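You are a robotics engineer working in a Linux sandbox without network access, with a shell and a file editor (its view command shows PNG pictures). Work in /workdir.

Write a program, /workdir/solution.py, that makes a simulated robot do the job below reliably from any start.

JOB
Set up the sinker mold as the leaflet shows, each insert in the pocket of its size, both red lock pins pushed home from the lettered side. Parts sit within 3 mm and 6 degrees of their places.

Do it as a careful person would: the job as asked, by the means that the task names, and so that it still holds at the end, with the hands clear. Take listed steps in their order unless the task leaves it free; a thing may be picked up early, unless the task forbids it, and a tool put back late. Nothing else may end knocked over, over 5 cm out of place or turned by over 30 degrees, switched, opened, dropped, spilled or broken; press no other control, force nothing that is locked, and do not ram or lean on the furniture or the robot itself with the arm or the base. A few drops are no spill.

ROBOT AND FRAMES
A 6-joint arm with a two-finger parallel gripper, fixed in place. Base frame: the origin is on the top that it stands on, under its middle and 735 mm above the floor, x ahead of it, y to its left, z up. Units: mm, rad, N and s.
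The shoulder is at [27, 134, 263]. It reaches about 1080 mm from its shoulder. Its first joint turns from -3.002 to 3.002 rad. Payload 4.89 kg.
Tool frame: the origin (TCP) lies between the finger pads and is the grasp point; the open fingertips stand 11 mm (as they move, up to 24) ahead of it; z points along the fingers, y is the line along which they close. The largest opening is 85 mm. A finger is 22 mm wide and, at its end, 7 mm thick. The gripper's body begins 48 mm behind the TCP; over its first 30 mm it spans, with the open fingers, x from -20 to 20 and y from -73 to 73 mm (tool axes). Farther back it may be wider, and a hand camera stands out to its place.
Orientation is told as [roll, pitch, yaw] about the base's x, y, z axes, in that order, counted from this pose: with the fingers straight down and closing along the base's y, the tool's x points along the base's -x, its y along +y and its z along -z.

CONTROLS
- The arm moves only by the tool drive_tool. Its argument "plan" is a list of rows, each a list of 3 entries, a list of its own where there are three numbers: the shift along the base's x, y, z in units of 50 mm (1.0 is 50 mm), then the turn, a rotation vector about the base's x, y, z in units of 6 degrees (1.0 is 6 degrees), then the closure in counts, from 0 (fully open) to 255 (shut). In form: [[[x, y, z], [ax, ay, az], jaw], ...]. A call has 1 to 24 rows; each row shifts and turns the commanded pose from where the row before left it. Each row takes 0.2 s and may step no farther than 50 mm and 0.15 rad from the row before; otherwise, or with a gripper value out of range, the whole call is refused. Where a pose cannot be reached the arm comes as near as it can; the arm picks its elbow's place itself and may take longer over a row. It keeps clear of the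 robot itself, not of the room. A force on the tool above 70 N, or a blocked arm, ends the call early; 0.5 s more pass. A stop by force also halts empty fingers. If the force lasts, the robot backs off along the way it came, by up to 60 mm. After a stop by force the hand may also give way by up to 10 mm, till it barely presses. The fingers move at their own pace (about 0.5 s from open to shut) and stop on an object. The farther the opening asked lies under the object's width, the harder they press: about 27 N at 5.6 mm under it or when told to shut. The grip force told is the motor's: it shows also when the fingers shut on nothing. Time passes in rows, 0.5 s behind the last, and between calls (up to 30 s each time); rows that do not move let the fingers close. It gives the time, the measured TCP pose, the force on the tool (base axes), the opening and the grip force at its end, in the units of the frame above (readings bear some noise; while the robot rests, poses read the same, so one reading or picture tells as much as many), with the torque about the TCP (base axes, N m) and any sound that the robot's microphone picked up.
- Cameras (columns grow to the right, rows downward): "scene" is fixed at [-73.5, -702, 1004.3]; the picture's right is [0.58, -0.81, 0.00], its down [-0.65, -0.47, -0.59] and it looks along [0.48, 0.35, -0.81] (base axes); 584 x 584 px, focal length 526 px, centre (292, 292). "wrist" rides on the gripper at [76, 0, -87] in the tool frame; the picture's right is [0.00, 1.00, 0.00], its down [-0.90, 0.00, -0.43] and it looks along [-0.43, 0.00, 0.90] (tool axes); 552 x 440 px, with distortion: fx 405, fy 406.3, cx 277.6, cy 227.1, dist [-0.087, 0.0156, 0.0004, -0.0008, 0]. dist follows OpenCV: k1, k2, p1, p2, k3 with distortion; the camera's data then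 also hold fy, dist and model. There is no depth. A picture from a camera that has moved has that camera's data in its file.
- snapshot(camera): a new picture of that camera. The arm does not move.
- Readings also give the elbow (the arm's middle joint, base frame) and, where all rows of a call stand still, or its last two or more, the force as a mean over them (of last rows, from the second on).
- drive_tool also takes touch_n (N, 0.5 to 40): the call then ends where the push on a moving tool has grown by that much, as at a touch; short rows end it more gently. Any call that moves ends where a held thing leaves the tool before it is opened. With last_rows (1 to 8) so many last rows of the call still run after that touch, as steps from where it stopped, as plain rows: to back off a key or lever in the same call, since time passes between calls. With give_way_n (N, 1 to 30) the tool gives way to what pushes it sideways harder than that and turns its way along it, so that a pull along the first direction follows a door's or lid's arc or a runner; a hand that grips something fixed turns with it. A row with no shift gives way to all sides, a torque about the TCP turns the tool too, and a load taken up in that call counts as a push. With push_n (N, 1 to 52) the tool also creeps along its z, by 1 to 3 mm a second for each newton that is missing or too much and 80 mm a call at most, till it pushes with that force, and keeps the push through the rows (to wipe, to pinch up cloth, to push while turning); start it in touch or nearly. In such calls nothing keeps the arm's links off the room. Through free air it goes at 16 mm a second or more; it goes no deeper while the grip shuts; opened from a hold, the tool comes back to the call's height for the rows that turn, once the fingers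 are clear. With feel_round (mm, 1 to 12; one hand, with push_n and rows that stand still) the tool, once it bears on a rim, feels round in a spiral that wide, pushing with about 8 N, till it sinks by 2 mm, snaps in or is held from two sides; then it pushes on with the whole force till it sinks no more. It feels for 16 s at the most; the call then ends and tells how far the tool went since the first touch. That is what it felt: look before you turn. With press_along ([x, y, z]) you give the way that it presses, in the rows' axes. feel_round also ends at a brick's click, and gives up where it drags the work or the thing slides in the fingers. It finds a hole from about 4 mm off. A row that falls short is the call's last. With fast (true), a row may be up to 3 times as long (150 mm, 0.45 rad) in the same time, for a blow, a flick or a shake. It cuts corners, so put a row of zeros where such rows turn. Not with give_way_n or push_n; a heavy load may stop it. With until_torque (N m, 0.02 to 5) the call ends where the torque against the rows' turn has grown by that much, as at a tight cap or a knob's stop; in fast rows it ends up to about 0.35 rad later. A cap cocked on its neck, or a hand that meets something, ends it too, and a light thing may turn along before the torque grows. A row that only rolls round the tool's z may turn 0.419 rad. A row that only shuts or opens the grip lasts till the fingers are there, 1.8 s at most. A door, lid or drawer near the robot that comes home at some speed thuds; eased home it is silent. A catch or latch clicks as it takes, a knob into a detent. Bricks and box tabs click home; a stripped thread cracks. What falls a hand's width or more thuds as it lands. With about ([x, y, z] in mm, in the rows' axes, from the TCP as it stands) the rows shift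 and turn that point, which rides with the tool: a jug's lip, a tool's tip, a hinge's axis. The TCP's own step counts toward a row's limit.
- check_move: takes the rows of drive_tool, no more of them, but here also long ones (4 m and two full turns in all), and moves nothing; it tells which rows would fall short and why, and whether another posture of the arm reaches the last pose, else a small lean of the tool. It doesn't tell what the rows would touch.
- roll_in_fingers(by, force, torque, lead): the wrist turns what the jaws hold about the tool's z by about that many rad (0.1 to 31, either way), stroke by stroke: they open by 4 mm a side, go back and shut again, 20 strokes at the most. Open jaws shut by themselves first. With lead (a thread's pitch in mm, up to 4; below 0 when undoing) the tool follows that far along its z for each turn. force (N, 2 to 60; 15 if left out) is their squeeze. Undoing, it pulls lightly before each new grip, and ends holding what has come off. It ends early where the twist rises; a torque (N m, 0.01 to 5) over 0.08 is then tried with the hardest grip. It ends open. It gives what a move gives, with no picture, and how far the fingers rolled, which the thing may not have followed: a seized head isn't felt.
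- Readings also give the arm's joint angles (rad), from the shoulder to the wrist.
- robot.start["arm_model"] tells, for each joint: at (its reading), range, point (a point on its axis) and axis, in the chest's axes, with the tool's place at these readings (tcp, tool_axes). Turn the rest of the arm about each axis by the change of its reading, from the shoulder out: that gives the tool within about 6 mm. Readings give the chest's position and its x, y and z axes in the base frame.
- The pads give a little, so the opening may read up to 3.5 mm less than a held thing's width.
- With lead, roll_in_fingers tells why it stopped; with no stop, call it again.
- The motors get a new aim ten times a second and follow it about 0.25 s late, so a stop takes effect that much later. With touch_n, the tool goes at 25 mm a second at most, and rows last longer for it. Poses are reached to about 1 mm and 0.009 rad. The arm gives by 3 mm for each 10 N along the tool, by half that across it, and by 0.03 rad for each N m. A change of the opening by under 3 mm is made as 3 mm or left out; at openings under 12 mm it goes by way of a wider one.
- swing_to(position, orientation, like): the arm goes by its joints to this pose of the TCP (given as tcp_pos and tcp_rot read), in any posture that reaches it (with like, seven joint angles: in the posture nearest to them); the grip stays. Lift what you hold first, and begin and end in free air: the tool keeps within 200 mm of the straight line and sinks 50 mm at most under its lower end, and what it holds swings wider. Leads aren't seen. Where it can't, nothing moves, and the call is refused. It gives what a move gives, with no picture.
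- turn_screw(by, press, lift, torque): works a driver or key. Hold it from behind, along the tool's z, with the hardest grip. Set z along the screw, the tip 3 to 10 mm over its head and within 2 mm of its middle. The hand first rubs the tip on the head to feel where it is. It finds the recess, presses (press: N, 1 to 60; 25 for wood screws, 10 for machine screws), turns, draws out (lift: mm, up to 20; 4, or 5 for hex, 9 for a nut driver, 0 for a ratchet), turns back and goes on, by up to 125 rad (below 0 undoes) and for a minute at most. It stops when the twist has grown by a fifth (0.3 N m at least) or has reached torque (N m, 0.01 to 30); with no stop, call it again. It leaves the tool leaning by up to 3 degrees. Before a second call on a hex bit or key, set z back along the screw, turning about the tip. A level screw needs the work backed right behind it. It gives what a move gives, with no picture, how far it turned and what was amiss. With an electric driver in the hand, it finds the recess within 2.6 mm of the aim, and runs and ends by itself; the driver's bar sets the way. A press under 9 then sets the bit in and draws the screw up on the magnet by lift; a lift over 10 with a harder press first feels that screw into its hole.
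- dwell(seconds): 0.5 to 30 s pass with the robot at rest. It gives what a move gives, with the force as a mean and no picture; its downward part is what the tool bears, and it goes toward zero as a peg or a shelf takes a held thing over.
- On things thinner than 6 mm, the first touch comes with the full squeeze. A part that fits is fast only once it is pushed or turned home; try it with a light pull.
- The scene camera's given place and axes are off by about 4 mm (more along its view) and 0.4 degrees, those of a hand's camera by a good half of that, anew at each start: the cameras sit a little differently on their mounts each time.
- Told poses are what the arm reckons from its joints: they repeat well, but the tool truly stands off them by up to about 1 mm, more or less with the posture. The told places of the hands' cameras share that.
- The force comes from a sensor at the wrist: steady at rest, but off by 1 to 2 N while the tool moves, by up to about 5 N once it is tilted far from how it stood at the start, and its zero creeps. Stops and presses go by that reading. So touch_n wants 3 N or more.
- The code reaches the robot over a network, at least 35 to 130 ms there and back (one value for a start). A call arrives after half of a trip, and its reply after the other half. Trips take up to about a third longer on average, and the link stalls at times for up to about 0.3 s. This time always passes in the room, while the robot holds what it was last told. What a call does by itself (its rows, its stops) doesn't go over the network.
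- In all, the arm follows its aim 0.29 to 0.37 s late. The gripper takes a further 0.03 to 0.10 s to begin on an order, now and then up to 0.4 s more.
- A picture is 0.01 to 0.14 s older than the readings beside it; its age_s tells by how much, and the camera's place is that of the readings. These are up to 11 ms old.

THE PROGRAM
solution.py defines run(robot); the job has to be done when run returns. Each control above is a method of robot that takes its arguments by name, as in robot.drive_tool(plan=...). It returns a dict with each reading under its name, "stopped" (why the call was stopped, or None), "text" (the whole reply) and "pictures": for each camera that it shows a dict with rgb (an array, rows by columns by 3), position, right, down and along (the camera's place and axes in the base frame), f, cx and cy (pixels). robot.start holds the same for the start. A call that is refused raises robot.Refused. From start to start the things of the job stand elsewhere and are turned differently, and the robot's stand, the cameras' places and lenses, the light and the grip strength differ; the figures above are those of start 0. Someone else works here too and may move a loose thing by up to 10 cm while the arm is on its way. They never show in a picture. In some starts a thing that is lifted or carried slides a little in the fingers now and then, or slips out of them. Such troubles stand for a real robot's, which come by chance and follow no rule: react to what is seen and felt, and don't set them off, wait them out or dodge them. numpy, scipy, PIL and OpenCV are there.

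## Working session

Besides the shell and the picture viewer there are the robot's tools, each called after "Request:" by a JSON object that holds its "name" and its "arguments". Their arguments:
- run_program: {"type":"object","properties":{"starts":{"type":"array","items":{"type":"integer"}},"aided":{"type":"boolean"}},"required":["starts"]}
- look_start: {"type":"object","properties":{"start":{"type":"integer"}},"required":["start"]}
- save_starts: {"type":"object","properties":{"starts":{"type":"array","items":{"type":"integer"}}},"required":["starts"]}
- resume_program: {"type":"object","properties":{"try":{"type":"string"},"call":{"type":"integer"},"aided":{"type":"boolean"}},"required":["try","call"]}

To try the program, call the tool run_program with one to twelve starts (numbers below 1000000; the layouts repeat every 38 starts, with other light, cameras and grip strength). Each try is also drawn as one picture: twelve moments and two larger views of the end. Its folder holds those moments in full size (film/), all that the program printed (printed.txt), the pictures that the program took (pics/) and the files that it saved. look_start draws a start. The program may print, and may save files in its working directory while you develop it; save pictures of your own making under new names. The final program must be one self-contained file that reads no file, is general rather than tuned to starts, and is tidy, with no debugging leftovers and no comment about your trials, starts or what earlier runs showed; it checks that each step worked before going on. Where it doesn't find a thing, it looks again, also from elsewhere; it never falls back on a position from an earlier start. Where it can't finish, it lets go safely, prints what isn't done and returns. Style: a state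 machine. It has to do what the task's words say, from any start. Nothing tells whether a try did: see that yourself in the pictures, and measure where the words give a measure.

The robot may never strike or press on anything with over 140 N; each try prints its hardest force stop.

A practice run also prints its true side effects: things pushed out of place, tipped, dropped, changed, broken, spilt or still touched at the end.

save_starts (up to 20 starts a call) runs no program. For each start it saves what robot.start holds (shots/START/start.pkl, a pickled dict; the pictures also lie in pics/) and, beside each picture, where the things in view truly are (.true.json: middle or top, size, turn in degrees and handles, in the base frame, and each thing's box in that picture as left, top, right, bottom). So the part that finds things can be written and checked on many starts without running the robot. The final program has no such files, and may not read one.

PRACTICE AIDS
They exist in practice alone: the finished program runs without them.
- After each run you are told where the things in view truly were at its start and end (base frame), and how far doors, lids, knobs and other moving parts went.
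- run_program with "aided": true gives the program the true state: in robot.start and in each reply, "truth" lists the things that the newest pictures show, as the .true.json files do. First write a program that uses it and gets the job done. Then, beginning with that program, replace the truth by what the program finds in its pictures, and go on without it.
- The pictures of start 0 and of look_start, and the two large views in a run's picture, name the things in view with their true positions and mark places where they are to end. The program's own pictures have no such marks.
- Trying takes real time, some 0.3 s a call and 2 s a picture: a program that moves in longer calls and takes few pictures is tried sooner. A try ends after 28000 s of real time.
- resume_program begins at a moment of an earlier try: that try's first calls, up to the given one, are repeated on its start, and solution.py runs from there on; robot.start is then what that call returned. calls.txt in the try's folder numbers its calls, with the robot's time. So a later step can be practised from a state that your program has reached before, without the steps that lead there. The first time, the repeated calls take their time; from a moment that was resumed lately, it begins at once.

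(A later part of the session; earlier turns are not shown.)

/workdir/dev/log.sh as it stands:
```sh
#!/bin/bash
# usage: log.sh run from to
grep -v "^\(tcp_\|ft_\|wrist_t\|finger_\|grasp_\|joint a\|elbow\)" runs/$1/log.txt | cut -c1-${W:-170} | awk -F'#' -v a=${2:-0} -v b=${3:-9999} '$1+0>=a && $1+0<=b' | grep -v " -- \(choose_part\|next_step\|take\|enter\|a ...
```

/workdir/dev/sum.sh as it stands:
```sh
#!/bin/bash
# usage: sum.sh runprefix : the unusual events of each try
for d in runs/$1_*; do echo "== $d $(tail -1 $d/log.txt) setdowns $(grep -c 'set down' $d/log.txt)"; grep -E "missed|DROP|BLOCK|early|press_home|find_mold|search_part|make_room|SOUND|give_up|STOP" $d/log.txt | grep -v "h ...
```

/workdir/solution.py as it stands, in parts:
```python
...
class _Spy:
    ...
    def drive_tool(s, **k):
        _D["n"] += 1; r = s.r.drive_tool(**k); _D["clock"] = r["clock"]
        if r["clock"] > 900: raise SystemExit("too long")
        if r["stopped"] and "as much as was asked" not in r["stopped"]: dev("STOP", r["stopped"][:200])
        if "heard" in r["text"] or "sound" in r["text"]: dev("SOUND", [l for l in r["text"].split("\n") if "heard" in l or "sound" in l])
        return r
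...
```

Request:
{"name": "run_program", "arguments": {"starts": [63,67,40,41,45,46,47,48,49,51,52,53], "aided": true}}

```text
start 63: the program ran to its end; ended at 432 s after 218 calls; force stops 0; side effects: none; picture: runs/020_start63/film.png
truly, at the start (base frame, mm): quarter ounce insert middle [334.0, -255.0, 30.0], turned -173.0 degrees; half ounce insert middle [382.0, -99.0, 12.0], turned -178.0 degrees; one ounce insert middle [244.0, -424.0, 18.0], turned 120.0 degrees; two ounce insert middle [601.0, -399.0, 30.0], turned -45.0 degrees; sprue plate middle [485.0, -177.0, 28.0], turned 0.0 degrees; lock pin middle [295.0, -185.0, 27.0], turned 0.0 degrees; lock pin middle [695.0, -185.0, 27.0], turned 0.0 degrees; core pin middle [675.0, -336.0, 45.0], turned 0.0 degrees; core pin middle [729.0, -337.0, 45.0], turned 0.0 degrees; core pin middle [675.0, -276.0, 45.0], turned 0.0 degrees; core pin middle [730.0, -276.0, 45.0], turned 0.0 degrees; pouring cup middle [160.0, -217.0, 15.0], turned 64.0 degrees; mold leaflet middle [533.0, 21.0, 133.0], turned 2.0 degrees; mold block middle [495.0, -297.0, 50.0], turned 0.0 degrees; mold parts board middle [495.0, -262.0, 21.0], turned 0.0 degrees
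truly, at the end (base frame, mm): two ounce insert middle [554.0, -297.0, 42.0], turned 135.0 degrees; sprue plate middle [494.0, -297.0, 66.0], turned 0.0 degrees; lock pin middle [400.0, -308.0, 75.0], turned 0.0 degrees; lock pin middle [588.0, -308.0, 75.0], turned 0.0 degrees; core pin middle [474.0, -297.0, 65.0], turned -15.0 degrees; core pin middle [554.0, -296.0, 65.0], turned 164.0 degrees; core pin middle [434.0, -297.0, 65.0], turned 75.0 degrees; core pin middle [514.0, -297.0, 65.0], turned -24.0 degrees; pouring cup middle [160.0, -217.0, 15.0], turned 64.0 degrees; mold block middle [495.0, -297.0, 50.0], turned 0.0 degrees; mold parts board middle [495.0, -262.0, 21.0], turned 0.0 degrees; mold leaflet middle [533.0, 21.0, 133.0], turned 2.0 degrees
Not done (no headway in back_off): pouring cup.

start 67: the program ran to its end; ended at 563 s after 288 calls; force stops 0; side effects: none; picture: runs/020_start67/film.png
truly, at the start (base frame, mm): quarter ounce insert middle [530.0, -432.0, 10.0], turned 2.0 degrees; half ounce insert middle [337.0, -182.0, 30.0], turned -94.0 degrees; one ounce insert middle [304.0, -384.0, 30.0], turned 177.0 degrees; two ounce insert middle [440.0, -366.0, 30.0], turned 26.0 degrees; sprue plate middle [485.0, -177.0, 28.0], turned 0.0 degrees; lock pin middle [295.0, -185.0, 27.0], turned 0.0 degrees; lock pin middle [695.0, -185.0, 27.0], turned 0.0 degrees; core pin middle [675.0, -336.0, 45.0], turned 0.0 degrees; core pin middle [729.0, -337.0, 45.0], turned 0.0 degrees; core pin middle [675.0, -276.0, 45.0], turned 0.0 degrees; core pin middle [730.0, -276.0, 45.0], turned 0.0 degrees; pouring cup middle [180.0, -306.0, 11.0], turned 94.0 degrees; mold leaflet middle [477.0, 4.0, 133.0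], turned 2.0 degrees; mold parts board middle [495.0, -262.0, 21.0], turned 0.0 degrees; mold block middle [495.0, -297.0, 50.0], turned 0.0 degrees
truly, at the end (base frame, mm): sprue plate middle [494.0, -296.0, 66.0], turned 0.0 degrees; lock pin middle [401.0, -308.0, 75.0], turned 0.0 degrees; lock pin middle [588.0, -308.0, 75.0], turned -1.0 degrees; core pin middle [474.0, -296.0, 65.0], turned -14.0 degrees; core pin middle [555.0, -296.0, 65.0], turned 164.0 degrees; core pin middle [434.0, -297.0, 65.0], turned 75.0 degrees; core pin middle [514.0, -296.0, 65.0], turned -14.0 degrees; pouring cup middle [495.0, -297.0, 77.0], turned 48.0 degrees; mold leaflet middle [479.0, 5.0, 133.0], turned 2.0 degrees
The mold is set up.

start 40: the program ran to its end; ended at 628 s after 324 calls; force stops 0; side effects: none; picture: runs/020_start40/film.png
truly, at the start (base frame, mm): quarter ounce insert middle [206.0, -482.0, 18.0], turned -112.0 degrees; half ounce insert middle [463.0, -406.0, 30.0], turned -8.0 degrees; one ounce insert middle [126.0, -393.0, 14.0], turned -86.0 degrees; two ounce insert middle [364.0, -475.0, 18.0], turned 103.0 degrees; sprue plate middle [435.0, -227.0, 28.0], turned 0.0 degrees; lock pin middle [245.0, -235.0, 27.0], turned 0.0 degrees; lock pin middle [645.0, -235.0, 27.0], turned 0.0 degrees; core pin middle [625.0, -386.0, 45.0], turned 0.0 degrees; core pin middle [679.0, -387.0, 45.0], turned 0.0 degrees; core pin middle [625.0, -326.0, 45.0], turned 0.0 degrees; core pin middle [680.0, -326.0, 45.0], turned 0.0 degrees; pouring cup middle [305.0, -469.0, 15.0], turned -10.0 degrees; mold leaflet middle [430.0, -28.0, 133.0], turned 1.0 degrees
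truly, at the end (base frame, mm): sprue plate middle [446.0, -346.0, 66.0], turned 0.0 degrees; lock pin middle [352.0, -358.0, 75.0], turned 0.0 degrees; lock pin middle [539.0, -358.0, 75.0], turned -1.0 degrees; core pin middle [425.0, -346.0, 65.0], turned -15.0 degrees; core pin middle [506.0, -346.0, 65.0], turned 165.0 degrees; core pin middle [385.0, -346.0, 65.0], turned 76.0 degrees; core pin middle [466.0, -347.0, 65.0], turned -15.0 degrees; pouring cup middle [447.0, -346.0, 77.0], turned 20.0 degrees; mold leaflet middle [427.0, -29.0, 133.0], turned 1.0 degrees
The mold is set up.

start 41: the program ran to its end; ended at 472 s after 239 calls; force stops 0; side effects: none; picture: runs/020_start41/film.png
truly, at the start (base frame, mm): quarter ounce insert middle [575.0, -209.0, 30.0], turned 13.0 degrees; half ounce insert middle [127.0, -334.0, 12.0], turned 90.0 degrees; one ounce insert middle [513.0, -428.0, 18.0], turned -2.0 degrees; two ounce insert middle [319.0, -441.0, 18.0], turned 127.0 degrees; sprue plate middle [435.0, -177.0, 28.0], turned 0.0 degrees; lock pin middle [245.0, -185.0, 27.0], turned 0.0 degrees; lock pin middle [645.0, -185.0, 27.0], turned 0.0 degrees; core pin middle [625.0, -336.0, 45.0], turned 0.0 degrees; core pin middle [679.0, -337.0, 45.0], turned 0.0 degrees; core pin middle [625.0, -276.0, 45.0], turned 0.0 degrees; core pin middle [680.0, -276.0, 45.0], turned 0.0 degrees; pouring cup middle [277.0, -354.0, 27.0], turned -51.0 degrees; mold block middle [445.0, -297.0, 50.0], turned 0.0 degrees; mold parts board middle [445.0, -262.0, 21.0], turned 0.0 degrees
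truly, at the end (base frame, mm): sprue plate middle [444.0, -296.0, 66.0], turned 0.0 degrees; lock pin middle [350.0, -308.0, 75.0], turned -2.0 degrees; lock pin middle [538.0, -308.0, 75.0], turned -2.0 degrees; core pin middle [425.0, -296.0, 65.0], turned -15.0 degrees; core pin middle [505.0, -296.0, 65.0], turned 152.0 degrees; core pin middle [384.0, -297.0, 65.0], turned 75.0 degrees; core pin middle [464.0, -296.0, 65.0], turned -15.0 degrees; pouring cup middle [445.0, -295.0, 77.0], turned -21.0 degrees; mold leaflet middle [482.0, 26.0, 133.0], turned -1.0 degrees
The mold is set up.

start 45: the program ran to its end; ended at 416 s after 229 calls; force stops 0; side effects: none; picture: runs/020_start45/film.png
truly, at the start (base frame, mm): quarter ounce insert middle [455.0, -427.0, 10.0], turned 178.0 degrees; half ounce insert middle [282.0, -354.0, 30.0], turned -151.0 degrees; one ounce insert middle [185.0, -373.0, 18.0], turned 69.0 degrees; two ounce insert middle [187.0, -310.0, 18.0], turned -27.0 degrees; sprue plate middle [485.0, -177.0, 28.0], turned 0.0 degrees; lock pin middle [295.0, -185.0, 27.0], turned 0.0 degrees; lock pin middle [695.0, -185.0, 27.0], turned 0.0 degrees; core pin middle [675.0, -336.0, 45.0], turned 0.0 degrees; core pin middle [729.0, -337.0, 45.0], turned 0.0 degrees; core pin middle [675.0, -276.0, 45.0], turned 0.0 degrees; core pin middle [730.0, -276.0, 45.0], turned 0.0 degrees; pouring cup middle [234.0, -241.0, 27.0], turned 163.0 degrees; mold leaflet middle [490.0, 3.0, 133.0], turned 3.0 degrees
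truly, at the end (base frame, mm): one ounce insert middle [515.0, -297.0, 42.0], turned 113.0 degrees; two ounce insert middle [556.0, -296.0, 42.0], turned -165.0 degrees; sprue plate middle [496.0, -296.0, 66.0], turned 0.0 degrees; lock pin middle [401.0, -308.0, 75.0], turned 0.0 degrees; lock pin middle [589.0, -308.0, 75.0], turned -1.0 degrees; core pin middle [476.0, -297.0, 65.0], turned -15.0 degrees; core pin middle [556.0, -297.0, 65.0], turned 164.0 degrees; core pin middle [436.0, -297.0, 65.0], turned 75.0 degrees; core pin middle [515.0, -296.0, 65.0], turned -15.0 degrees; pouring cup middle [496.0, -296.0, 77.0], turned -167.0 degrees; mold leaflet middle [490.0, 3.0, 133.0], turned 3.0 degrees
The mold is set up.

start 46: the simulator could not run this start; take another

start 47: the program ran to its end; ended at 413 s after 218 calls; force stops 0; side effects: none; picture: runs/020_start47/film.png
truly, at the start (base frame, mm): quarter ounce insert middle [166.0, -438.0, 30.0], turned -104.0 degrees; half ounce insert middle [105.0, -346.0, 18.0], turned -112.0 degrees; one ounce insert middle [408.0, -420.0, 30.0], turned -10.0 degrees; two ounce insert middle [553.0, -415.0, 30.0], turned 20.0 degrees; sprue plate middle [435.0, -227.0, 28.0], turned 0.0 degrees; lock pin middle [245.0, -235.0, 27.0], turned 0.0 degrees; lock pin middle [645.0, -235.0, 27.0], turned 0.0 degrees; core pin middle [625.0, -386.0, 45.0], turned 0.0 degrees; core pin middle [679.0, -387.0, 45.0], turned 0.0 degrees; core pin middle [625.0, -326.0, 45.0], turned 0.0 degrees; core pin middle [680.0, -326.0, 45.0], turned 0.0 degrees; pouring cup middle [243.0, -388.0, 27.0], turned -100.0 degrees; mold leaflet middle [469.0, -22.0, 133.0], turned -2.0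 degrees
truly, at the end (base frame, mm): sprue plate middle [445.0, -347.0, 66.0], turned 0.0 degrees; lock pin middle [351.0, -358.0, 75.0], turned 0.0 degrees; lock pin middle [539.0, -358.0, 75.0], turned 0.0 degrees; core pin middle [425.0, -347.0, 65.0], turned -15.0 degrees; core pin middle [506.0, -346.0, 65.0], turned 165.0 degrees; core pin middle [385.0, -347.0, 65.0], turned 75.0 degrees; core pin middle [465.0, -347.0, 65.0], turned -15.0 degrees; pouring cup middle [446.0, -347.0, 77.0], turned -70.0 degrees; mold leaflet middle [467.0, -23.0, 133.0], turned -2.0 degrees
The mold is set up.

start 48: the program ran to its end; ended at 645 s after 319 calls; force stops 0; side effects: none; picture: runs/020_start48/film.png
truly, at the start (base frame, mm): quarter ounce insert middle [537.0, -474.0, 18.0], turned 94.0 degrees; half ounce insert middle [381.0, -472.0, 18.0], turned 126.0 degrees; one ounce insert middle [441.0, -178.0, 30.0], turned -3.0 degrees; two ounce insert middle [457.0, -487.0, 16.0], turned 2.0 degrees; sprue plate middle [485.0, -227.0, 28.0], turned 0.0 degrees; lock pin middle [295.0, -235.0, 27.0], turned 0.0 degrees; lock pin middle [695.0, -235.0, 27.0], turned 0.0 degrees; core pin middle [675.0, -386.0, 45.0], turned 0.0 degrees; core pin middle [729.0, -387.0, 45.0], turned 0.0 degrees; core pin middle [675.0, -326.0, 45.0], turned 0.0 degrees; core pin middle [730.0, -326.0, 45.0], turned 0.0 degrees; pouring cup middle [295.0, -405.0, 27.0], turned -23.0 degrees; mold leaflet middle [481.0, -37.0, 133.0], turned 1.0 degrees
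truly, at the end (base frame, mm): sprue plate middle [494.0, -347.0, 66.0], turned 0.0 degrees; lock pin middle [401.0, -359.0, 75.0], turned 0.0 degrees; lock pin middle [589.0, -359.0, 75.0], turned -1.0 degrees; core pin middle [514.0, -347.0, 65.0], turned -15.0 degrees; core pin middle [554.0, -348.0, 65.0], turned -180.0 degrees; core pin middle [434.0, -348.0, 65.0], turned 75.0 degrees; core pin middle [474.0, -347.0, 65.0], turned -15.0 degrees; pouring cup middle [494.0, -348.0, 77.0], turned 5.0 degrees; mold leaflet middle [479.0, -39.0, 133.0], turned 1.0 degrees
The mold is set up.

start 49: the program ran to its end; ended at 482 s after 272 calls; force stops 0; side effects: none; picture: runs/020_start49/film.png
truly, at the start (base frame, mm): quarter ounce insert middle [186.0, -310.0, 30.0], turned 133.0 degrees; half ounce insert middle [293.0, -440.0, 30.0], turned -76.0 degrees; one ounce insert middle [177.0, -426.0, 30.0], turned 167.0 degrees; two ounce insert middle [113.0, -376.0, 18.0], turned -126.0 degrees; sprue plate middle [435.0, -227.0, 28.0], turned 0.0 degrees; lock pin middle [245.0, -235.0, 27.0], turned 0.0 degrees; lock pin middle [645.0, -235.0, 27.0], turned 0.0 degrees; core pin middle [625.0, -386.0, 45.0], turned 0.0 degrees; core pin middle [679.0, -387.0, 45.0], turned 0.0 degrees; core pin middle [625.0, -326.0, 45.0], turned 0.0 degrees; core pin middle [680.0, -326.0, 45.0], turned 0.0 degrees; pouring cup middle [279.0, -151.0, 15.0], turned -12.0 degrees; mold leaflet middle [445.0, -27.0, 133.0], turned 0.0 degrees
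truly, at the end (base frame, mm): sprue plate middle [446.0, -346.0, 66.0], turned 0.0 degrees; lock pin middle [352.0, -358.0, 75.0], turned 0.0 degrees; lock pin middle [540.0, -358.0, 75.0], turned 0.0 degrees; core pin middle [426.0, -347.0, 65.0], turned -15.0 degrees; core pin middle [506.0, -346.0, 65.0], turned 153.0 degrees; core pin middle [386.0, -347.0, 65.0], turned 76.0 degrees; core pin middle [466.0, -346.0, 65.0], turned -13.0 degrees; pouring cup middle [446.0, -346.0, 77.0], turned -11.0 degrees; mold leaflet middle [447.0, -25.0, 133.0], turned -1.0 degrees
The mold is set up.

start 51: the program ran to its end; ended at 653 s after 372 calls; force stops 0; side effects: none; picture: runs/020_start51/film.png
truly, at the start (base frame, mm): quarter ounce insert middle [351.0, -427.0, 30.0], turned 172.0 degrees; half ounce insert middle [185.0, -418.0, 30.0], turned -67.0 degrees; one ounce insert middle [260.0, -491.0, 14.0], turned 178.0 degrees; two ounce insert middle [497.0, -425.0, 30.0], turned -120.0 degrees; sprue plate middle [435.0, -227.0, 28.0], turned 0.0 degrees; lock pin middle [245.0, -235.0, 27.0], turned 0.0 degrees; lock pin middle [645.0, -235.0, 27.0], turned 0.0 degrees; core pin middle [625.0, -386.0, 45.0], turned 0.0 degrees; core pin middle [679.0, -387.0, 45.0], turned 0.0 degrees; core pin middle [625.0, -326.0, 45.0], turned 0.0 degrees; core pin middle [680.0, -326.0, 45.0], turned 0.0 degrees; pouring cup middle [281.0, -154.0, 15.0], turned -49.0 degrees; mold leaflet middle [445.0, -27.0, 133.0], turned 0.0 degrees; mold block middle [445.0, -347.0, 50.0], turned 0.0 degrees; mold parts board middle [445.0, -312.0, 21.0], turned 0.0 degrees
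truly, at the end (base frame, mm): sprue plate middle [444.0, -347.0, 66.0], turned 0.0 degrees; lock pin middle [351.0, -359.0, 75.0], turned 0.0 degrees; lock pin middle [539.0, -358.0, 75.0], turned 0.0 degrees; core pin middle [425.0, -347.0, 65.0], turned -15.0 degrees; core pin middle [504.0, -347.0, 65.0], turned 165.0 degrees; core pin middle [384.0, -347.0, 65.0], turned 75.0 degrees; core pin middle [464.0, -347.0, 65.0], turned -15.0 degrees; pouring cup middle [444.0, -347.0, 77.0], turned -36.0 degrees; mold leaflet middle [445.0, -31.0, 133.0], turned 0.0 degrees
The mold is set up.

start 52: the program ran to its end; ended at 471 s after 264 calls; force stops 0; side effects: none; picture: runs/020_start52/film.png
truly, at the start (base frame, mm): quarter ounce insert middle [330.0, -417.0, 30.0], turned 45.0 degrees; half ounce insert middle [178.0, -340.0, 30.0], turned 38.0 degrees; one ounce insert middle [387.0, -448.0, 30.0], turned 134.0 degrees; two ounce insert middle [589.0, -356.0, 30.0], turned -90.0 degrees; sprue plate middle [435.0, -227.0, 28.0], turned 0.0 degrees; lock pin middle [245.0, -235.0, 27.0], turned 0.0 degrees; lock pin middle [645.0, -235.0, 27.0], turned 0.0 degrees; core pin middle [625.0, -386.0, 45.0], turned 0.0 degrees; core pin middle [679.0, -387.0, 45.0], turned 0.0 degrees; core pin middle [625.0, -326.0, 45.0], turned 0.0 degrees; core pin middle [680.0, -326.0, 45.0], turned 0.0 degrees; pouring cup middle [248.0, -159.0, 15.0], turned 141.0 degrees; mold block middle [445.0, -347.0, 50.0], turned 0.0 degrees; mold parts board middle [445.0, -312.0, 21.0], turned 0.0 degrees; mold leaflet middle [419.0, -23.0, 133.0], turned 1.0 degrees; orange cloth middle [905.0, -273.0, 22.0], its own corners [[848.0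, -348.0, 13.0], [911.0, -297.0, 1.0], [988.0, -338.0, 20.0], [842.0, -182.0, 1.0]], 25% lying open
truly, at the end (base frame, mm): sprue plate middle [446.0, -347.0, 66.0], turned 0.0 degrees; lock pin middle [351.0, -358.0, 75.0], turned 1.0 degrees; lock pin middle [539.0, -358.0, 75.0], turned 0.0 degrees; core pin middle [426.0, -347.0, 65.0], turned -14.0 degrees; core pin middle [506.0, -346.0, 65.0], turned 165.0 degrees; core pin middle [386.0, -347.0, 65.0], turned 75.0 degrees; core pin middle [466.0, -347.0, 65.0], turned -15.0 degrees; pouring cup middle [446.0, -347.0, 77.0], turned 172.0 degrees; mold leaflet middle [419.0, -27.0, 133.0], turned 1.0 degrees
The mold is set up.

start 53: the program ran to its end; ended at 450 s after 240 calls; force stops 0; side effects: none; picture: runs/020_start53/film.png
truly, at the start (base frame, mm): quarter ounce insert middle [591.0, -375.0, 30.0], turned -151.0 degrees; half ounce insert middle [313.0, -362.0, 30.0], turned 36.0 degrees; one ounce insert middle [473.0, -435.0, 18.0], turned 145.0 degrees; two ounce insert middle [403.0, -428.0, 18.0], turned -89.0 degrees; sprue plate middle [485.0, -177.0, 28.0], turned 0.0 degrees; lock pin middle [295.0, -185.0, 27.0], turned 0.0 degrees; lock pin middle [695.0, -185.0, 27.0], turned 0.0 degrees; core pin middle [675.0, -336.0, 45.0], turned 0.0 degrees; core pin middle [729.0, -337.0, 45.0], turned 0.0 degrees; core pin middle [675.0, -276.0, 45.0], turned 0.0 degrees; core pin middle [730.0, -276.0, 45.0], turned 0.0 degrees; pouring cup middle [256.0, -420.0, 15.0], turned -4.0 degrees; mold block middle [495.0, -297.0, 50.0], turned 0.0 degrees; mold parts board middle [495.0, -262.0, 21.0], turned 0.0 degrees; mold leaflet middle [474.0, 28.0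, 133.0], turned -1.0 degrees
truly, at the end (base frame, mm): sprue plate middle [494.0, -297.0, 66.0], turned 0.0 degrees; lock pin middle [401.0, -308.0, 75.0], turned 0.0 degrees; lock pin middle [589.0, -309.0, 75.0], turned 0.0 degrees; core pin middle [474.0, -297.0, 65.0], turned -15.0 degrees; core pin middle [554.0, -298.0, 65.0], turned 165.0 degrees; core pin middle [434.0, -297.0, 65.0], turned 75.0 degrees; core pin middle [514.0, -297.0, 65.0], turned -15.0 degrees; pouring cup middle [494.0, -298.0, 77.0], turned 27.0 degrees; mold leaflet middle [473.0, 28.0, 133.0], turned 0.0 degrees
The mold is set up.
```

```bash
cd /workdir; ls runs | grep 020_; rm -rf runs/020_start46; N=8 W=100 dev/sum.sh 020 | sed 's/  */ /g'; t=$(grep -m1 "target pouring cup" runs/020_start63/log.txt | cut -d# -f1); W=230 dev/log.sh 020_start63 $t 999 | head -16
```

```text
020_start40
020_start41
020_start45
020_start47
020_start48
020_start49
020_start51
020_start52
020_start53
020_start63
020_start67
== runs/020_start40 628#324 end; cpu 47.37 setdowns 2
111#56 -- search_part
172#86 DROPPED
173#87 -- search_part
289#142 DROPPED
290#143 -- search_part
331#163 entered 2 oz insert 16.30 [-0.27 -1.18 16.73]
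511#265 entered core pin 3 34.00 [-2.15 0.19 34.51]
== runs/020_start41 472#239 end; cpu 36.96 setdowns 2
== runs/020_start45 416#229 end; cpu 31.48 setdowns 1
== runs/020_start47 413#218 end; cpu 32.05 setdowns 0
== runs/020_start48 645#319 end; cpu 53.98 setdowns 1
100#50 DROPPED
101#51 -- search_part
390#210 -- search_part
435#232 -- search_part
== runs/020_start49 482#272 end; cpu 34.77 setdowns 0
59#29 -- search_part
352#196 entered core pin 4 34.40 [-0.1 -0.34 34.51]
394#222 entered pouring cup 9.90 [-0.24 -0.53 9.62]
409#232 entered pouring cup 8.90 [ 0.72 -0.37 9.41]
424#242 entered pouring cup 9.10 [-0.14 -1.43 9.36]
== runs/020_start51 653#372 end; cpu 40.99 setdowns 2
209#110 entered 2 oz insert 8.90 [ 0.45 -0.15 8.83]
233#126 entered 2 oz insert 8.80 [ 0.73 -0.08 8.68]
257#142 entered 2 oz insert 8.80 [ 0.43 -0.54 8.73]
281#158 entered 2 oz insert 9.00 [-0.28 -0.37 8.69]
305#174 entered 2 oz insert 8.80 [-0.15 0.84 8.3 ]
323#186 entered 2 oz insert 16.80 [ 2.42 0.54 17.54]
339#196 entered 2 oz insert 17.50 [-2.21 -0.02 17.41]
378#222 entered 2 oz insert 8.40 [ 0.17 -0.12 8.49]
== runs/020_start52 471#264 end; cpu 32.95 setdowns 0
137#75 entered 1 oz insert 9.00 [-0.49 -0.1 8.89]
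159#91 entered 1 oz insert 8.40 [0.81 0.96 8.62]
210#122 entered 2 oz insert 16.80 [-0.37 0.12 16.63]
== runs/020_start53 450#240 end; cpu 34.18 setdowns 0
89#46 -- search_part
180#97 -- search_part
== runs/020_start63 432#218 end; cpu 69.15 setdowns 2
399#214 BLOCKED go:1126 < look:1131 < align:1528 < run:1285 
399#214 BLOCKED go:1126 < look:1131 < align:1528 < run:1285 
399#214 BLOCKED go:1126 < look:1131 < align:1528 < run:1285 
399#214 BLOCKED go:1126 < look:1131 < align:1528 < run:1285 
399#214 BLOCKED go:1126 < look:1131 < align:1528 < run:1285 
399#214 BLOCKED go:1126 < look:1131 < align:1528 < run:1285 
399#214 BLOCKED go:1126 < look:1131 < align:1528 < run:1285 
399#214 BLOCKED go:1126 < look:1131 < align:1528 < run:1285 
== runs/020_start67 563#288 end; cpu 42.49 setdowns 3
218#114 DROPPED
219#115 -- search_part
390#209 seated? core pin 4 0.99 68 [-0.07  0.53  0.73] 0.18
390#209 target pouring cup
390#209 grip [ 166.97 -222.98   39.22] [-0.43  0.25 -0.87] [ 0.75 -0.43 -0.5 ] 38.20 [10.53  0.   39.2 ]
394#211   recognise pouring cup [ 159.6 -216.6   15. ] tilt 0 yaw 1.1 0.84 T[-0.4  0.4 -0. ] t0 (0.84 163)
399#214 held 22.10 [0.21 0.29 0.05] [-1.02  1.29  3.26] [0. 0. 1.]
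399#214 BLOCKED go:1126 < look:1131 < align:1528 < run:1285 
399#214 -- back_off
399#214 BLOCKED go:1126 < look:1131 < align:1528 < run:1285 
399#214 -- back_off
399#214 BLOCKED go:1126 < look:1131 < align:1528 < run:1285 
399#214 -- back_off
399#214 BLOCKED go:1126 < look:1131 < align:1528 < run:1285 
399#214 -- back_off
399#214 BLOCKED go:1126 < look:1131 < align:1528 < run:1285 
399#214 -- back_off
399#214 BLOCKED go:1126 < look:1131 < align:1528 < run:1285 
```

```bash
cd /workdir && F='load|entered|push|sideways|held|recognise|grip'; W=120 dev/log.sh 020_start51 170 260 | grep -E "$F" | head -48; W=120 dev/log.sh 020_start51 345 410 | grep -E "$F" | tail -22
```

```text
172#85 push False 5.10 21.50 [-0.7  -0.65 -0.2 ]
174#86 sideways [-0.54 -0.65  0.  ] [-0.04 -0.13  5.03]
177#87 push False 21.60 21.50 [-0.8  -0.25  2.1 ]
177#87 entered 1 oz insert -0.10 [ 0.61 -0.22 -0.01]
179#90 grip [ 496.15 -425.24   55.71] [-0. -0. -1.] [ 1. -0. -0.] 48 [-0.   -0.   43.71]
181#92   recognise 2 oz insert [ 496.2 -425.3   30. ] tilt 0 yaw -2.5 0.87 T[-0.8 -0.3 -0. ] t0 (0.87 203)
187#95 held 32.00 [ 0.08 -0.14 -0.51] [-0.17 -0.13  0.63] [0. 0. 1.]
189#97   load 0.94 0.94 [ 0.6  -0.05  0.1 ] [ 0.17 -0.32 -0.  ] T[-1.1  0.2 -0.1] t0
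198#101 push False 12.30 21.50 [ 0.63 -0.5  -0.17]
199#102 sideways [ 0.53 -0.45  0.  ] [ 0.05 -0.06 12.09]
200#103 push False 12.40 21.50 [ 0.73 -0.4  -0.27]
201#104 sideways [ 0.75 -0.44  0.  ] [ 0.05 -0.06 12.49]
203#105 push False 12.50 21.50 [ 0.53 -0.3   2.03]
204#106 sideways [ 0.51 -0.3   0.  ] [-0.23 -0.07 12.49]
205#107 push False 12.60 21.50 [ 0.43 -0.4   1.93]
207#108 sideways [ 0.49 -0.33  0.  ] [-0.23 -0.07 12.59]
208#109 push False 12.60 21.50 [0.33 0.   1.83]
209#110 sideways [0.41 0.01 0.  ] [-0.14 -0.17 12.59]
209#110 entered 2 oz insert 8.90 [ 0.45 -0.15  8.83]
213#113   load 0.95 0.95 [-0.01  0.06 -0.12] [-0.13 -0.05 -0.  ] T[-0.6  0.   0.1] t1
221#117 push False 4.80 21.50 [-0.23 -0.03 -0.37]
222#118 sideways [-0.23  0.01 -0.  ] [-0.08  0.05  4.63]
224#119 push False 12.60 21.50 [ 0.07  0.07 -0.37]
226#120 sideways [ 0.06  0.03 -0.  ] [-0.34  0.03 12.73]
227#121 push False 12.70 21.50 [-0.83 -0.13  1.33]
228#122 sideways [-0.72 -0.08 -0.  ] [-0.44  0.03 12.73]
229#123 push False 12.80 21.50 [-0.33  0.37  1.53]
230#124 sideways [ 0.07 -0.19  0.  ] [-0.34  0.13 12.73]
232#125 push False 12.70 21.50 [ 0.07 -0.13  1.93]
233#126 sideways [ 0.11 -0.26  0.  ] [-0.34  0.13 12.73]
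233#126 entered 2 oz insert 8.80 [ 0.73 -0.08  8.68]
237#129   load 0.96 0.96 [ 0.13  0.   -0.09] [-0.09  0.35 -0.  ] T[-0.8  0.4  0.2] t1
245#133 push False 4.50 21.50 [-0.13 -0.11 -0.05]
246#134 sideways [-0.79  1.39 -0.  ] [ 0.29 -0.04  4.5 ]
248#135 push False 12.70 21.50 [-0.23  0.19 -0.05]
249#136 sideways [-0.36 -0.04 -0.  ] [ 0.21 -0.11 12.7 ]
250#137 push False 12.70 21.50 [-0.53 -0.11  1.95]
252#138 sideways [-0.39 -0.27  0.  ] [ 0.21 -0.11 12.7 ]
253#139 push False 12.70 21.50 [-0.33 -0.41  1.95]
254#140 sideways [-0.38 -0.4   0.  ] [ 0.21 -0.11 12.7 ]
255#141 push False 12.70 21.50 [-0.33 -0.31  2.45]
257#142 sideways [-0.42 -0.32  0.  ] [ 0.31 -0.11 12.7 ]
257#142 entered 2 oz insert 8.80 [ 0.43 -0.54  8.73]
367#213 push False 12.70 21.50 [-0.32 -0.11  0.13]
368#214 sideways [-0.28  0.02 -0.  ] [ 0.48 -0.08 12.43]
369#215 push False 13.00 21.50 [-0.02 -0.31  0.23]
370#216 sideways [-0.13 -0.27  0.  ] [ 0.58 -0.08 12.53]
372#217 push False 13.00 21.50 [-0.32  0.09  0.33]
373#218 sideways [-0.14  0.32 -0.  ] [ 0.08 -0.09 12.93]
374#219 push False 13.10 21.50 [-0.22  0.19  2.73]
375#220 sideways [-0.14  0.21 -0.  ] [ 0.08 -0.09 13.03]
376#221 push False 13.10 21.50 [ 0.08 -0.01  2.53]
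378#222 sideways [-0.02  0.18 -0.  ] [ 0.17 -0.19 13.02]
378#222 entered 2 oz insert 8.40 [ 0.17 -0.12  8.49]
382#225   load 0.96 0.96 [ 0.39  0.02 -0.09] [-0.12  0.4   0.  ] T[-1.1 -0.1 -0.8] t1
390#229 push False 5.80 21.50 [ 0.55 -0.18 -0.57]
391#230 sideways [1.25 0.23 0.  ] [0.23 0.48 5.89]
393#231 push False 12.20 21.50 [ 0.35  0.92 -0.67]
394#232 sideways [ 1.39  1.55 -0.  ] [ 0.44  0.23 12.29]
396#233 push False 12.40 21.50 [ 1.25  0.12 -0.87]
397#234 sideways [1.01 0.43 0.  ] [ 0.39  0.42 12.09]
400#235 push False 21.30 21.50 [0.55 0.52 2.23]
400#235 entered 2 oz insert 0.20 [-0.29  0.84 -0.02]
402#238 grip [ 434.55 -227.23   38.63] [ 0.  0. -1.] [ 1. -0.  0.] 60 [-0.   -0.   16.73]
404#240   recognise sprue plate [ 434.2 -227.1   28.1] tilt 0 yaw -0.2 0.98 T[-0.8 -0.1  0.1] t0 (0.98 376)
```

```bash
cd /workdir && cat runs/019_*/log.txt runs/020_*/log.txt | awk '/ target /{name=$3" "$4} / push False/{g=$4; d=$5; if (g<d-1) print name, (g<7?"rim":"mid " int(g))}' | sort | uniq -c | sort -k2 | awk '{printf "%s; ", $0} END{print ""}' | sed 's/  */ /g'; sed -n 99,104p runs/020_start51/calls.txt | cut -c1-200
cat > dev/exp_twist.py <<'E'
import numpy as np
def run(robot):
    z0=robot.start["tcp_pos"]; print(z0, robot.start["ft_force"])
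    def go(tag,rows,**k):
        r=robot.drive_tool(plan=[[[a/50 for a in s],[0,0,t/6],255] for s,t in rows],**k)
        print(tag,np.round(np.array(r["tcp_pos"])-z0,1),np.round(r["tcp_rot"],3),r["ft_force"],r["wrist_torque"],round(r["clock"],1),r["stopped"])
        return r
    O=(0,0,0)
    go("press",[((0,0,-0.5),0)]*3+[(O,0)]*3)
    for i in range(3):
        r=go("twist",[(O,3),(O,-3),(O,-3),(O,3),(O,0),(O,0)])
        go("on",[((0,0,-0.7),0)]*3,touch_n=3.5)
E
cp dev/exp_twist.py solution.py
```

```text
 6 1 oz mid 12; 21 1 oz mid 13; 1 1 oz mid 14; 2 1 oz mid 20; 6 1 oz rim; 1 1/2 oz mid 13; 1 1/2 oz mid 14; 8 1/2 oz rim; 1 1/4 oz mid 11; 5 1/4 oz mid 13; 3 1/4 oz mid 14; 1 1/4 oz mid 7; 3 1/4 oz rim; 31 2 oz mid 12; 8 2 oz mid 13; 5 2 oz mid 18; 38 2 oz rim; 39 core pin rim; 1 lock pin mid 15; 1 lock pin mid 24; 1 lock pin mid 8; 1 lock pin mid 9; 9 lock pin rim; 3 pouring cup mid 11; 2 pouring cup mid 12; 23 pouring cup rim; 1 sprue plate mid 11; 1 sprue plate mid 14; 1 sprue plate mid 25; 1 sprue plate mid 29; 6 sprue plate mid 30; 1 sprue plate mid 7; 13 sprue plate rim; 
99 193.0 s drive_tool
100 194.3 s drive_tool
101 197.5 s drive_tool
102 198.9 s drive_tool
103 200.1 s drive_tool
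104 201.4 s drive_tool
```

Request:
{"name": "resume_program", "arguments": {"try": "020_start51", "call": 102, "aided": true}}

```text
start 51: the program ran to its end; ended at 210 s after 7 calls; force stops 0; side effects: mold two is still touched; picture: runs/021_start51/film.png
truly, at the start (base frame, mm): quarter ounce insert middle [351.0, -427.0, 30.0], turned 172.0 degrees; half ounce insert middle [185.0, -418.0, 30.0], turned -67.0 degrees; one ounce insert middle [260.0, -491.0, 14.0], turned 178.0 degrees; two ounce insert middle [497.0, -425.0, 30.0], turned -120.0 degrees; sprue plate middle [435.0, -227.0, 28.0], turned 0.0 degrees; lock pin middle [245.0, -235.0, 27.0], turned 0.0 degrees; lock pin middle [645.0, -235.0, 27.0], turned 0.0 degrees; core pin middle [625.0, -386.0, 45.0], turned 0.0 degrees; core pin middle [679.0, -387.0, 45.0], turned 0.0 degrees; core pin middle [625.0, -326.0, 45.0], turned 0.0 degrees; core pin middle [680.0, -326.0, 45.0], turned 0.0 degrees; pouring cup middle [281.0, -154.0, 15.0], turned -49.0 degrees; mold leaflet middle [445.0, -27.0, 133.0], turned 0.0 degrees; mold block middle [445.0, -347.0, 50.0], turned 0.0 degrees; mold parts board middle [445.0, -312.0, 21.0], turned 0.0 degrees
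truly, at the end (base frame, mm): quarter ounce insert middle [384.0, -347.0, 42.0], turned 8.0 degrees; half ounce insert middle [425.0, -347.0, 42.0], turned -37.0 degrees; one ounce insert middle [465.0, -348.0, 42.0], turned 67.0 degrees; two ounce insert middle [504.0, -347.0, 47.0], turned -121.0 degrees; sprue plate middle [435.0, -227.0, 28.0], turned 0.0 degrees; lock pin middle [245.0, -235.0, 27.0], turned 0.0 degrees; core pin middle [625.0, -386.0, 45.0], turned 0.0 degrees; core pin middle [679.0, -387.0, 45.0], turned 0.0 degrees; core pin middle [680.0, -326.0, 45.0], turned 0.0 degrees; pouring cup middle [281.0, -154.0, 15.0], turned -49.0 degrees; mold block middle [445.0, -347.0, 50.0], turned 0.0 degrees; mold parts board middle [445.0, -312.0, 21.0], turned 0.0 degrees; mold leaflet middle [506.0, -30.0, 133.0], turned 0.0 degrees; orange cloth middle [905.0, -273.0, 22.0], its own corners [[848.0, -348.0, 13.0], [911.0, -297.0, 1.0], [988.0, -338.0, 20.0], [842.0, -182.0, 1.0]], 25% lying open
[503.6, -347.4, 76.5] [0.5, -0.4, -1.5]
press [-0.1  0.  -0.4] [0.005 0.007 3.136] [-0.4, 0.1, 2.4] [0.0, 0.08, 0.01] 200.8 None
twist [-0.4  0.2 -0.5] [0.01  0.007 3.138] [-0.1, 0.8, 3.1] [-0.05, 0.1, 0.0] 202.6 None
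on [-0.4  0.2 -0.5] [0.009 0.007 3.138] [0.4, -0.1, 0.7] [-0.08, 0.07, 0.02] 204.1 stopped in row 3: the force on the tool changed by as much as was asked; the commanded pose now lies on the row's line, as far along as the tool got
twist [-0.1  0.4 -1. ] [4.000e-03 3.000e-03 3.138e+00] [0.3, -0.2, -1.9] [0.02, 0.04, 0.03] 206.0 None
on [-0.1  0.2 -2.6] [4.000e-03 3.000e-03 3.138e+00] [0.6, -0.4, -1.4] [0.03, 0.09, 0.02] 207.3 None
twist [ 0.   0.3 -2.8] [2.00e-03 3.00e-03 3.14e+00] [-0.4, -0.4, -1.5] [0.03, -0.04, 0.02] 209.2 None
on [-0.1  0.5 -4.7] [2.00e-03 3.00e-03 3.14e+00] [0.4, 0.0, -1.8] [-0.02, 0.05, 0.04] 210.4 None
```

```bash
cd /workdir; ls; wc -l src/*.py; cat src/00_head.py src/10_geometry.py
```

```text
dev
pics
runs
shots
solution.py
src
start0
view
   17 src/00_head.py
   92 src/10_geometry.py
   60 src/20_solids.py
   31 src/25_hand.py
  134 src/30_kinds.py
  185 src/40_view.py
  157 src/50_find.py
  172 src/60_arm.py
  227 src/70_plan.py
  174 src/75_bench.py
  410 src/80_job.py
 1659 total
"""Sets up the sinker mold: four inserts, the sprue plate, two lock pins, four core pins, the pouring cup.

Every thing is found by its colour and then measured by fitting its edges to the pictures. Each part is
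looked at before it is gripped, measured again in the hand, eased into its place and checked there.
Lengths are in mm, forces in N.
"""
import collections
import copy
import functools
import heapq
import itertools
import math

import cv2
import numpy as np
from scipy import ndimage
from scipy.spatial.transform import Rotation


# ---------------------------------------------------------------- geometry

X, Y, Z = np.eye(3)
DOWN = np.diag([-1.0, 1.0, -1.0])


def vec(*values):
    return np.array(values, float)


def unit(v):
    return v / max(np.linalg.norm(v), 1e-9)


def turn(rotvec):
    return cv2.Rodrigues(np.asarray(rotvec, float))[0]


def rotvec_of(R):
    return Rotation.from_matrix(R).as_rotvec()


def angle(a, b):
    """Angle between two directions, in degrees."""
    return math.degrees(math.acos(np.clip(unit(a) @ unit(b), -1, 1)))


def swing(a, b):
    """Rotation vector of the shortest turn from direction a to direction b."""
    axis = np.cross(a, b)
    if np.linalg.norm(axis) < 1e-6:
        axis = np.cross(a, Y if abs(unit(a)[1]) < 0.9 else X)
    return unit(axis) * math.radians(angle(a, b))


def heading(degrees):
    return vec(math.cos(math.radians(degrees)), math.sin(math.radians(degrees)), 0)


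def basis(z, y):
    """The axes with this z, and with y as near to the given one as can be."""
    x = unit(np.cross(y, z))
    return np.c_[x, np.cross(unit(z), x), unit(z)]


class Pose:
    """A rigid frame: origin p and axes R (columns), in its parent's frame."""

    def __init__(self, p=(0, 0, 0), R=np.eye(3)):
        self.p, self.R = np.array(p, float), np.array(R, float)

    @classmethod
    def level(cls, p, degrees):
        return cls(p, turn(Z * math.radians(degrees)))

    @classmethod
    def along(cls, p, axis):
        return cls(p, turn(swing(Z, axis)))

    x = property(lambda self: self.R[:, 0])
    y = property(lambda self: self.R[:, 1])
    z = property(lambda self: self.R[:, 2])
    yaw = property(lambda self: math.degrees(math.atan2(self.R[1, 0], self.R[0, 0])))

    def __call__(self, points):
        return np.asarray(points, float) @ self.R.T + self.p

    def local(self, points):
        return (np.asarray(points, float) - self.p) @ self.R

    def __matmul__(self, other):
        return Pose(self(other.p), self.R @ other.R)

    def __add__(self, shift):
        return Pose(self.p + shift, self.R)

    def __sub__(self, shift):
        return Pose(self.p - shift, self.R)

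    def inverse(self):
        return Pose(-self.p @ self.R, self.R.T)

    def nudged(self, step):
        """Shifted by step[:3] and turned about its origin by step[3:], in the parent's axes."""
        return Pose(self.p + step[:3], turn(step[3:]) @ self.R)


def tool_pose(p, yaw, lean=0.0):
    """The tool at p, its camera facing the heading yaw, its fingers leant forward by lean (degrees)."""
    return Pose(p, turn(Z * math.radians(yaw)) @ turn(-Y * math.radians(lean)) @ DOWN)
```

```bash
cd /workdir; cat src/60_arm.py
```

```text
# ---------------------------------------------------------------- the arm

class Dropped(Exception):
    """What the hand held is gone."""


class Blocked(Exception):
    """The arm did not get where it was sent."""


class Kinematics:
    """Joint angles for a pose of the tool, in the posture with the elbow up."""

    def __init__(self, start):
        model, chest = start["arm_model"], vec(*start["chest position"])
        point, axis = np.array(model["point"]) + chest, np.array(model["axis"])
        in_plane = point - np.outer(point @ axis[1], axis[1])
        self.origin, self.offset = point[0], (point[5] - point[0]) @ axis[1]
        self.upper, self.fore = np.linalg.norm(in_plane[3] - in_plane[1]), np.linalg.norm(in_plane[4] - in_plane[3])
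        self.wrist = abs((point[6] - point[5]) @ axis[5])
        self.hand = np.linalg.norm(np.cross(model["tcp"] + chest - point[5], axis[5]))
        self.low, self.high = np.array(model["range"])[[0, 1, 3, 4, 5, 6]].T + [[0.05], [-0.05]]
        self.low[[0, 1, 2, 4]], self.high[[2, 4]] = (-1.83, -0.9, 0.35, 0.45), (2.69, 2.69)

    def solve(self, tool):
        """The six angles, and the wrist and forearm as balls."""
        centre = tool.p - self.hand * tool.z
        x, y, _ = centre - self.origin
        first = math.atan2(y, x) - math.asin(min(1.0, self.offset / math.hypot(x, y)))
        out, side = heading(math.degrees(first)), heading(math.degrees(first) + 90)
        back = unit(np.cross(side, tool.z))
        knuckle = centre + self.wrist * back
        far, high = (knuckle - self.origin) @ out, (knuckle - self.origin)[2]
        elbow = math.acos(np.clip((far ** 2 + high ** 2 - self.upper ** 2 - self.fore ** 2) / (2 * self.upper * self.fore), -1, 1))
        shoulder = math.atan2(far, high) - math.atan2(self.fore * math.sin(elbow), self.upper + self.fore * math.cos(elbow))
        angles = vec(first, shoulder, elbow, shoulder + elbow - math.atan2(back[2], -back @ out),
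                     math.radians(angle(tool.z, side)), math.atan2(np.cross(back, tool.x) @ tool.z, back @ tool.x))
        end, forearm = knuckle - 127 * side, out * math.sin(shoulder + elbow) + Z * math.cos(shoulder + elbow)
        balls = [centre, knuckle, knuckle - 64 * side, end, end - 80 * forearm, end - 160 * forearm]
        return angles, np.c_[balls, [58, 58, 46, 58, 46, 46]]

    def leeway(self, angles, balls):
        """About how far the arm is from a joint's end, and the balls from the robot's body."""
        turned_balls = np.c_[Pose.level(self.origin, math.degrees(angles[0])).local(balls[:, :3]), balls[:, 3]]
        return min(300 * np.minimum(angles - self.low, self.high - angles).min(),
                   STAND.clearance(balls), SHOULDER.clearance(turned_balls[:-4]))

    def split(self, tool):
        """Position, tilt and yaw; the yaw is unwrapped so that it moves on with the last joint."""
        tilt = swing(-Z, tool.z)
        yaw = math.radians(Pose(R=turn(-tilt) @ tool.R @ DOWN).yaw)
        angles = self.solve(tool)[0]
        return np.r_[tool.p, tilt, yaw + math.tau * round((angles[0] - angles[5] - yaw) / math.tau)]

    def between(self, start, goal, step):
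        """Poses from start (left out) to goal, at most step mm and one row's turn apart."""
        a, b = self.split(start), self.split(goal)
        count = math.ceil(max(np.linalg.norm((b - a)[:3]) / step, (np.linalg.norm((b - a)[3:6]) + abs(b - a)[6]) / 0.145, 0.1))
        return [Pose(v[:3], turn(v[3:6]) @ turn(Z * v[6]) @ DOWN) for v in np.linspace(a, b, count + 1)[1:]]


class Arm:
    """Sends rows to the robot and keeps track of the commanded pose (aim) and the measured one (tool)."""

    def __init__(self, robot):
        self.robot, self.joints = robot, Kinematics(robot.start)
        self.read(robot.start)
        self.aim, self.jaw, self.held, self.way_back = self.tool, 0, None, None

    def read(self, reply):
        self.tool = Pose(reply["tcp_pos"], Rotation.from_euler("xyz", reply["tcp_rot"]).as_matrix() @ DOWN)
        self.gap, self.force = reply["finger_gap"], vec(*reply.get("mean force", reply["ft_force"]))
        self.reply = reply  # DEV

    def follow(self, poses, **options):
        """Runs one row for each pose. False if a touch, a force or the arm's reach ended it early."""
        for first in range(0, len(poses), 24):
            rows, aims = [], [self.aim]
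            for pose in poses[first:first + 24]:
                step = np.r_[np.round(pose.p - aims[-1].p, 1), np.round(rotvec_of(pose.R @ aims[-1].R.T), 3)]
                aims.append(aims[-1].nudged(step))
                rows.append([list(step[:3] / 50), list(step[3:] / math.radians(6)), self.jaw])
            reply = self.robot.drive_tool(plan=rows, **options)
            self.read(reply)
            off = np.r_[self.tool.p - aims[-1].p, rotvec_of(self.tool.R @ aims[-1].R.T)]
            arrived = not reply["stopped"] and np.linalg.norm(off[:3]) < 5 and np.linalg.norm(off[3:]) < 0.05
            if not arrived and "touch_n" not in options: dev("not arrived", off, reply["text"][:300])  # DEV
            if arrived:
                self.aim = aims[-1].nudged(0.25 * off)
            elif reply["stopped"] and "touch_n" in options:
                way = unit(aims[-1].p - aims[-2].p)
                self.aim = aims[-1] + way * (off[:3] @ way)
            else:
                nearest = np.argmin([np.linalg.norm(aim.p - self.tool.p) for aim in aims])
                self.aim, self.way_back = self.tool, aims[max(nearest - 2, 0)]
            if self.held and self.gap < self.held - 5:
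                dev("dropped", self.gap, reply["stopped"])  # DEV
                self.held = None
                raise Dropped
            if not arrived:
                return False
        return True

    def line(self, goal, step=48.0, **options):
        return self.follow(self.joints.between(self.aim, goal, step), **options)

    def through(self, legs):
        """Moves freely through (pose, step) legs and comes to rest."""
        poses = [self.aim]
        for goal, step in legs:
            if np.linalg.norm(goal.p - poses[-1].p) > 0.3 or np.linalg.norm(rotvec_of(goal.R @ poses[-1].R.T)) > 0.003:
                poses += self.joints.between(poses[-1], goal, step) + [goal]
        if not self.follow(poses[1:]):
            raise Blocked

    def reach_in(self, goal):
        """Lowers the open fingers to a pose. True if they get there, or touch something only just short of it."""
        if self.line(goal, 5, touch_n=5):
            return True
        near = np.linalg.norm(self.tool.p - goal.p) < 2.5
        self.through([(self.aim + Z * 0.8, 5)])
        return near

    def retreat(self):
        """Goes a little way back along the last move that fell short."""
        goal, self.way_back = self.way_back, None
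        if goal:
            self.line(goal, 15)

    def rest(self, rows=3):
        self.follow([self.aim] * rows)

    def set_opening(self, gap):
        """Takes effect with the next rows."""
        self.jaw, self.held = int(np.clip(round((85.2 - gap) * 3), 0, 255)), None

    def open(self, gap):
        self.set_opening(gap)
        self.rest(1)

    def close_on(self, least, most):
        """Shuts the fingers; True if they then hold something of a width between least and most."""
        self.open(0)
        if least - 2.6 < self.gap < most + 1.5:
            self.held = least
        return bool(self.held)

    def push_in(self, way, depth):
        """Eases the tool on by depth, slowly at both ends and giving way sideways.

        Returns how far it fell short, and the sum of the sideways forces at its stops.
        """
        stations = np.r_[np.arange(0.8, 8, 0.8), np.arange(10, depth - 3, 3), np.arange(depth - 3, depth + 3.1)]
        self.rest()
        line, start, zero, gone, felt = self.aim, self.tool.p, self.force, 0.0, np.zeros(3)
        for push in (3.5, 6, 7, 8, 9, 10):
            free = self.follow([line + way * station for station in stations[stations > gone + 0.5]], touch_n=push)
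            before, gone = gone, (self.tool.p - start) @ way
            dev("push", free, gone, depth, self.force - zero)  # DEV
            if free or gone > depth - 0.7:
                break
            self.rest()
            sideways = self.force - zero - way * ((self.force - zero) @ way)
            felt += sideways
            dev("sideways", sideways, line.local(self.tool.p))  # DEV
            if gone < before + 0.5 and (push > 8 or not 7 < gone < depth - 2):
                break
            if np.linalg.norm(sideways) > 0.8:
                line = line + unit(sideways) * min(np.linalg.norm(sideways) / 4, 1)
        return depth - gone, felt
```

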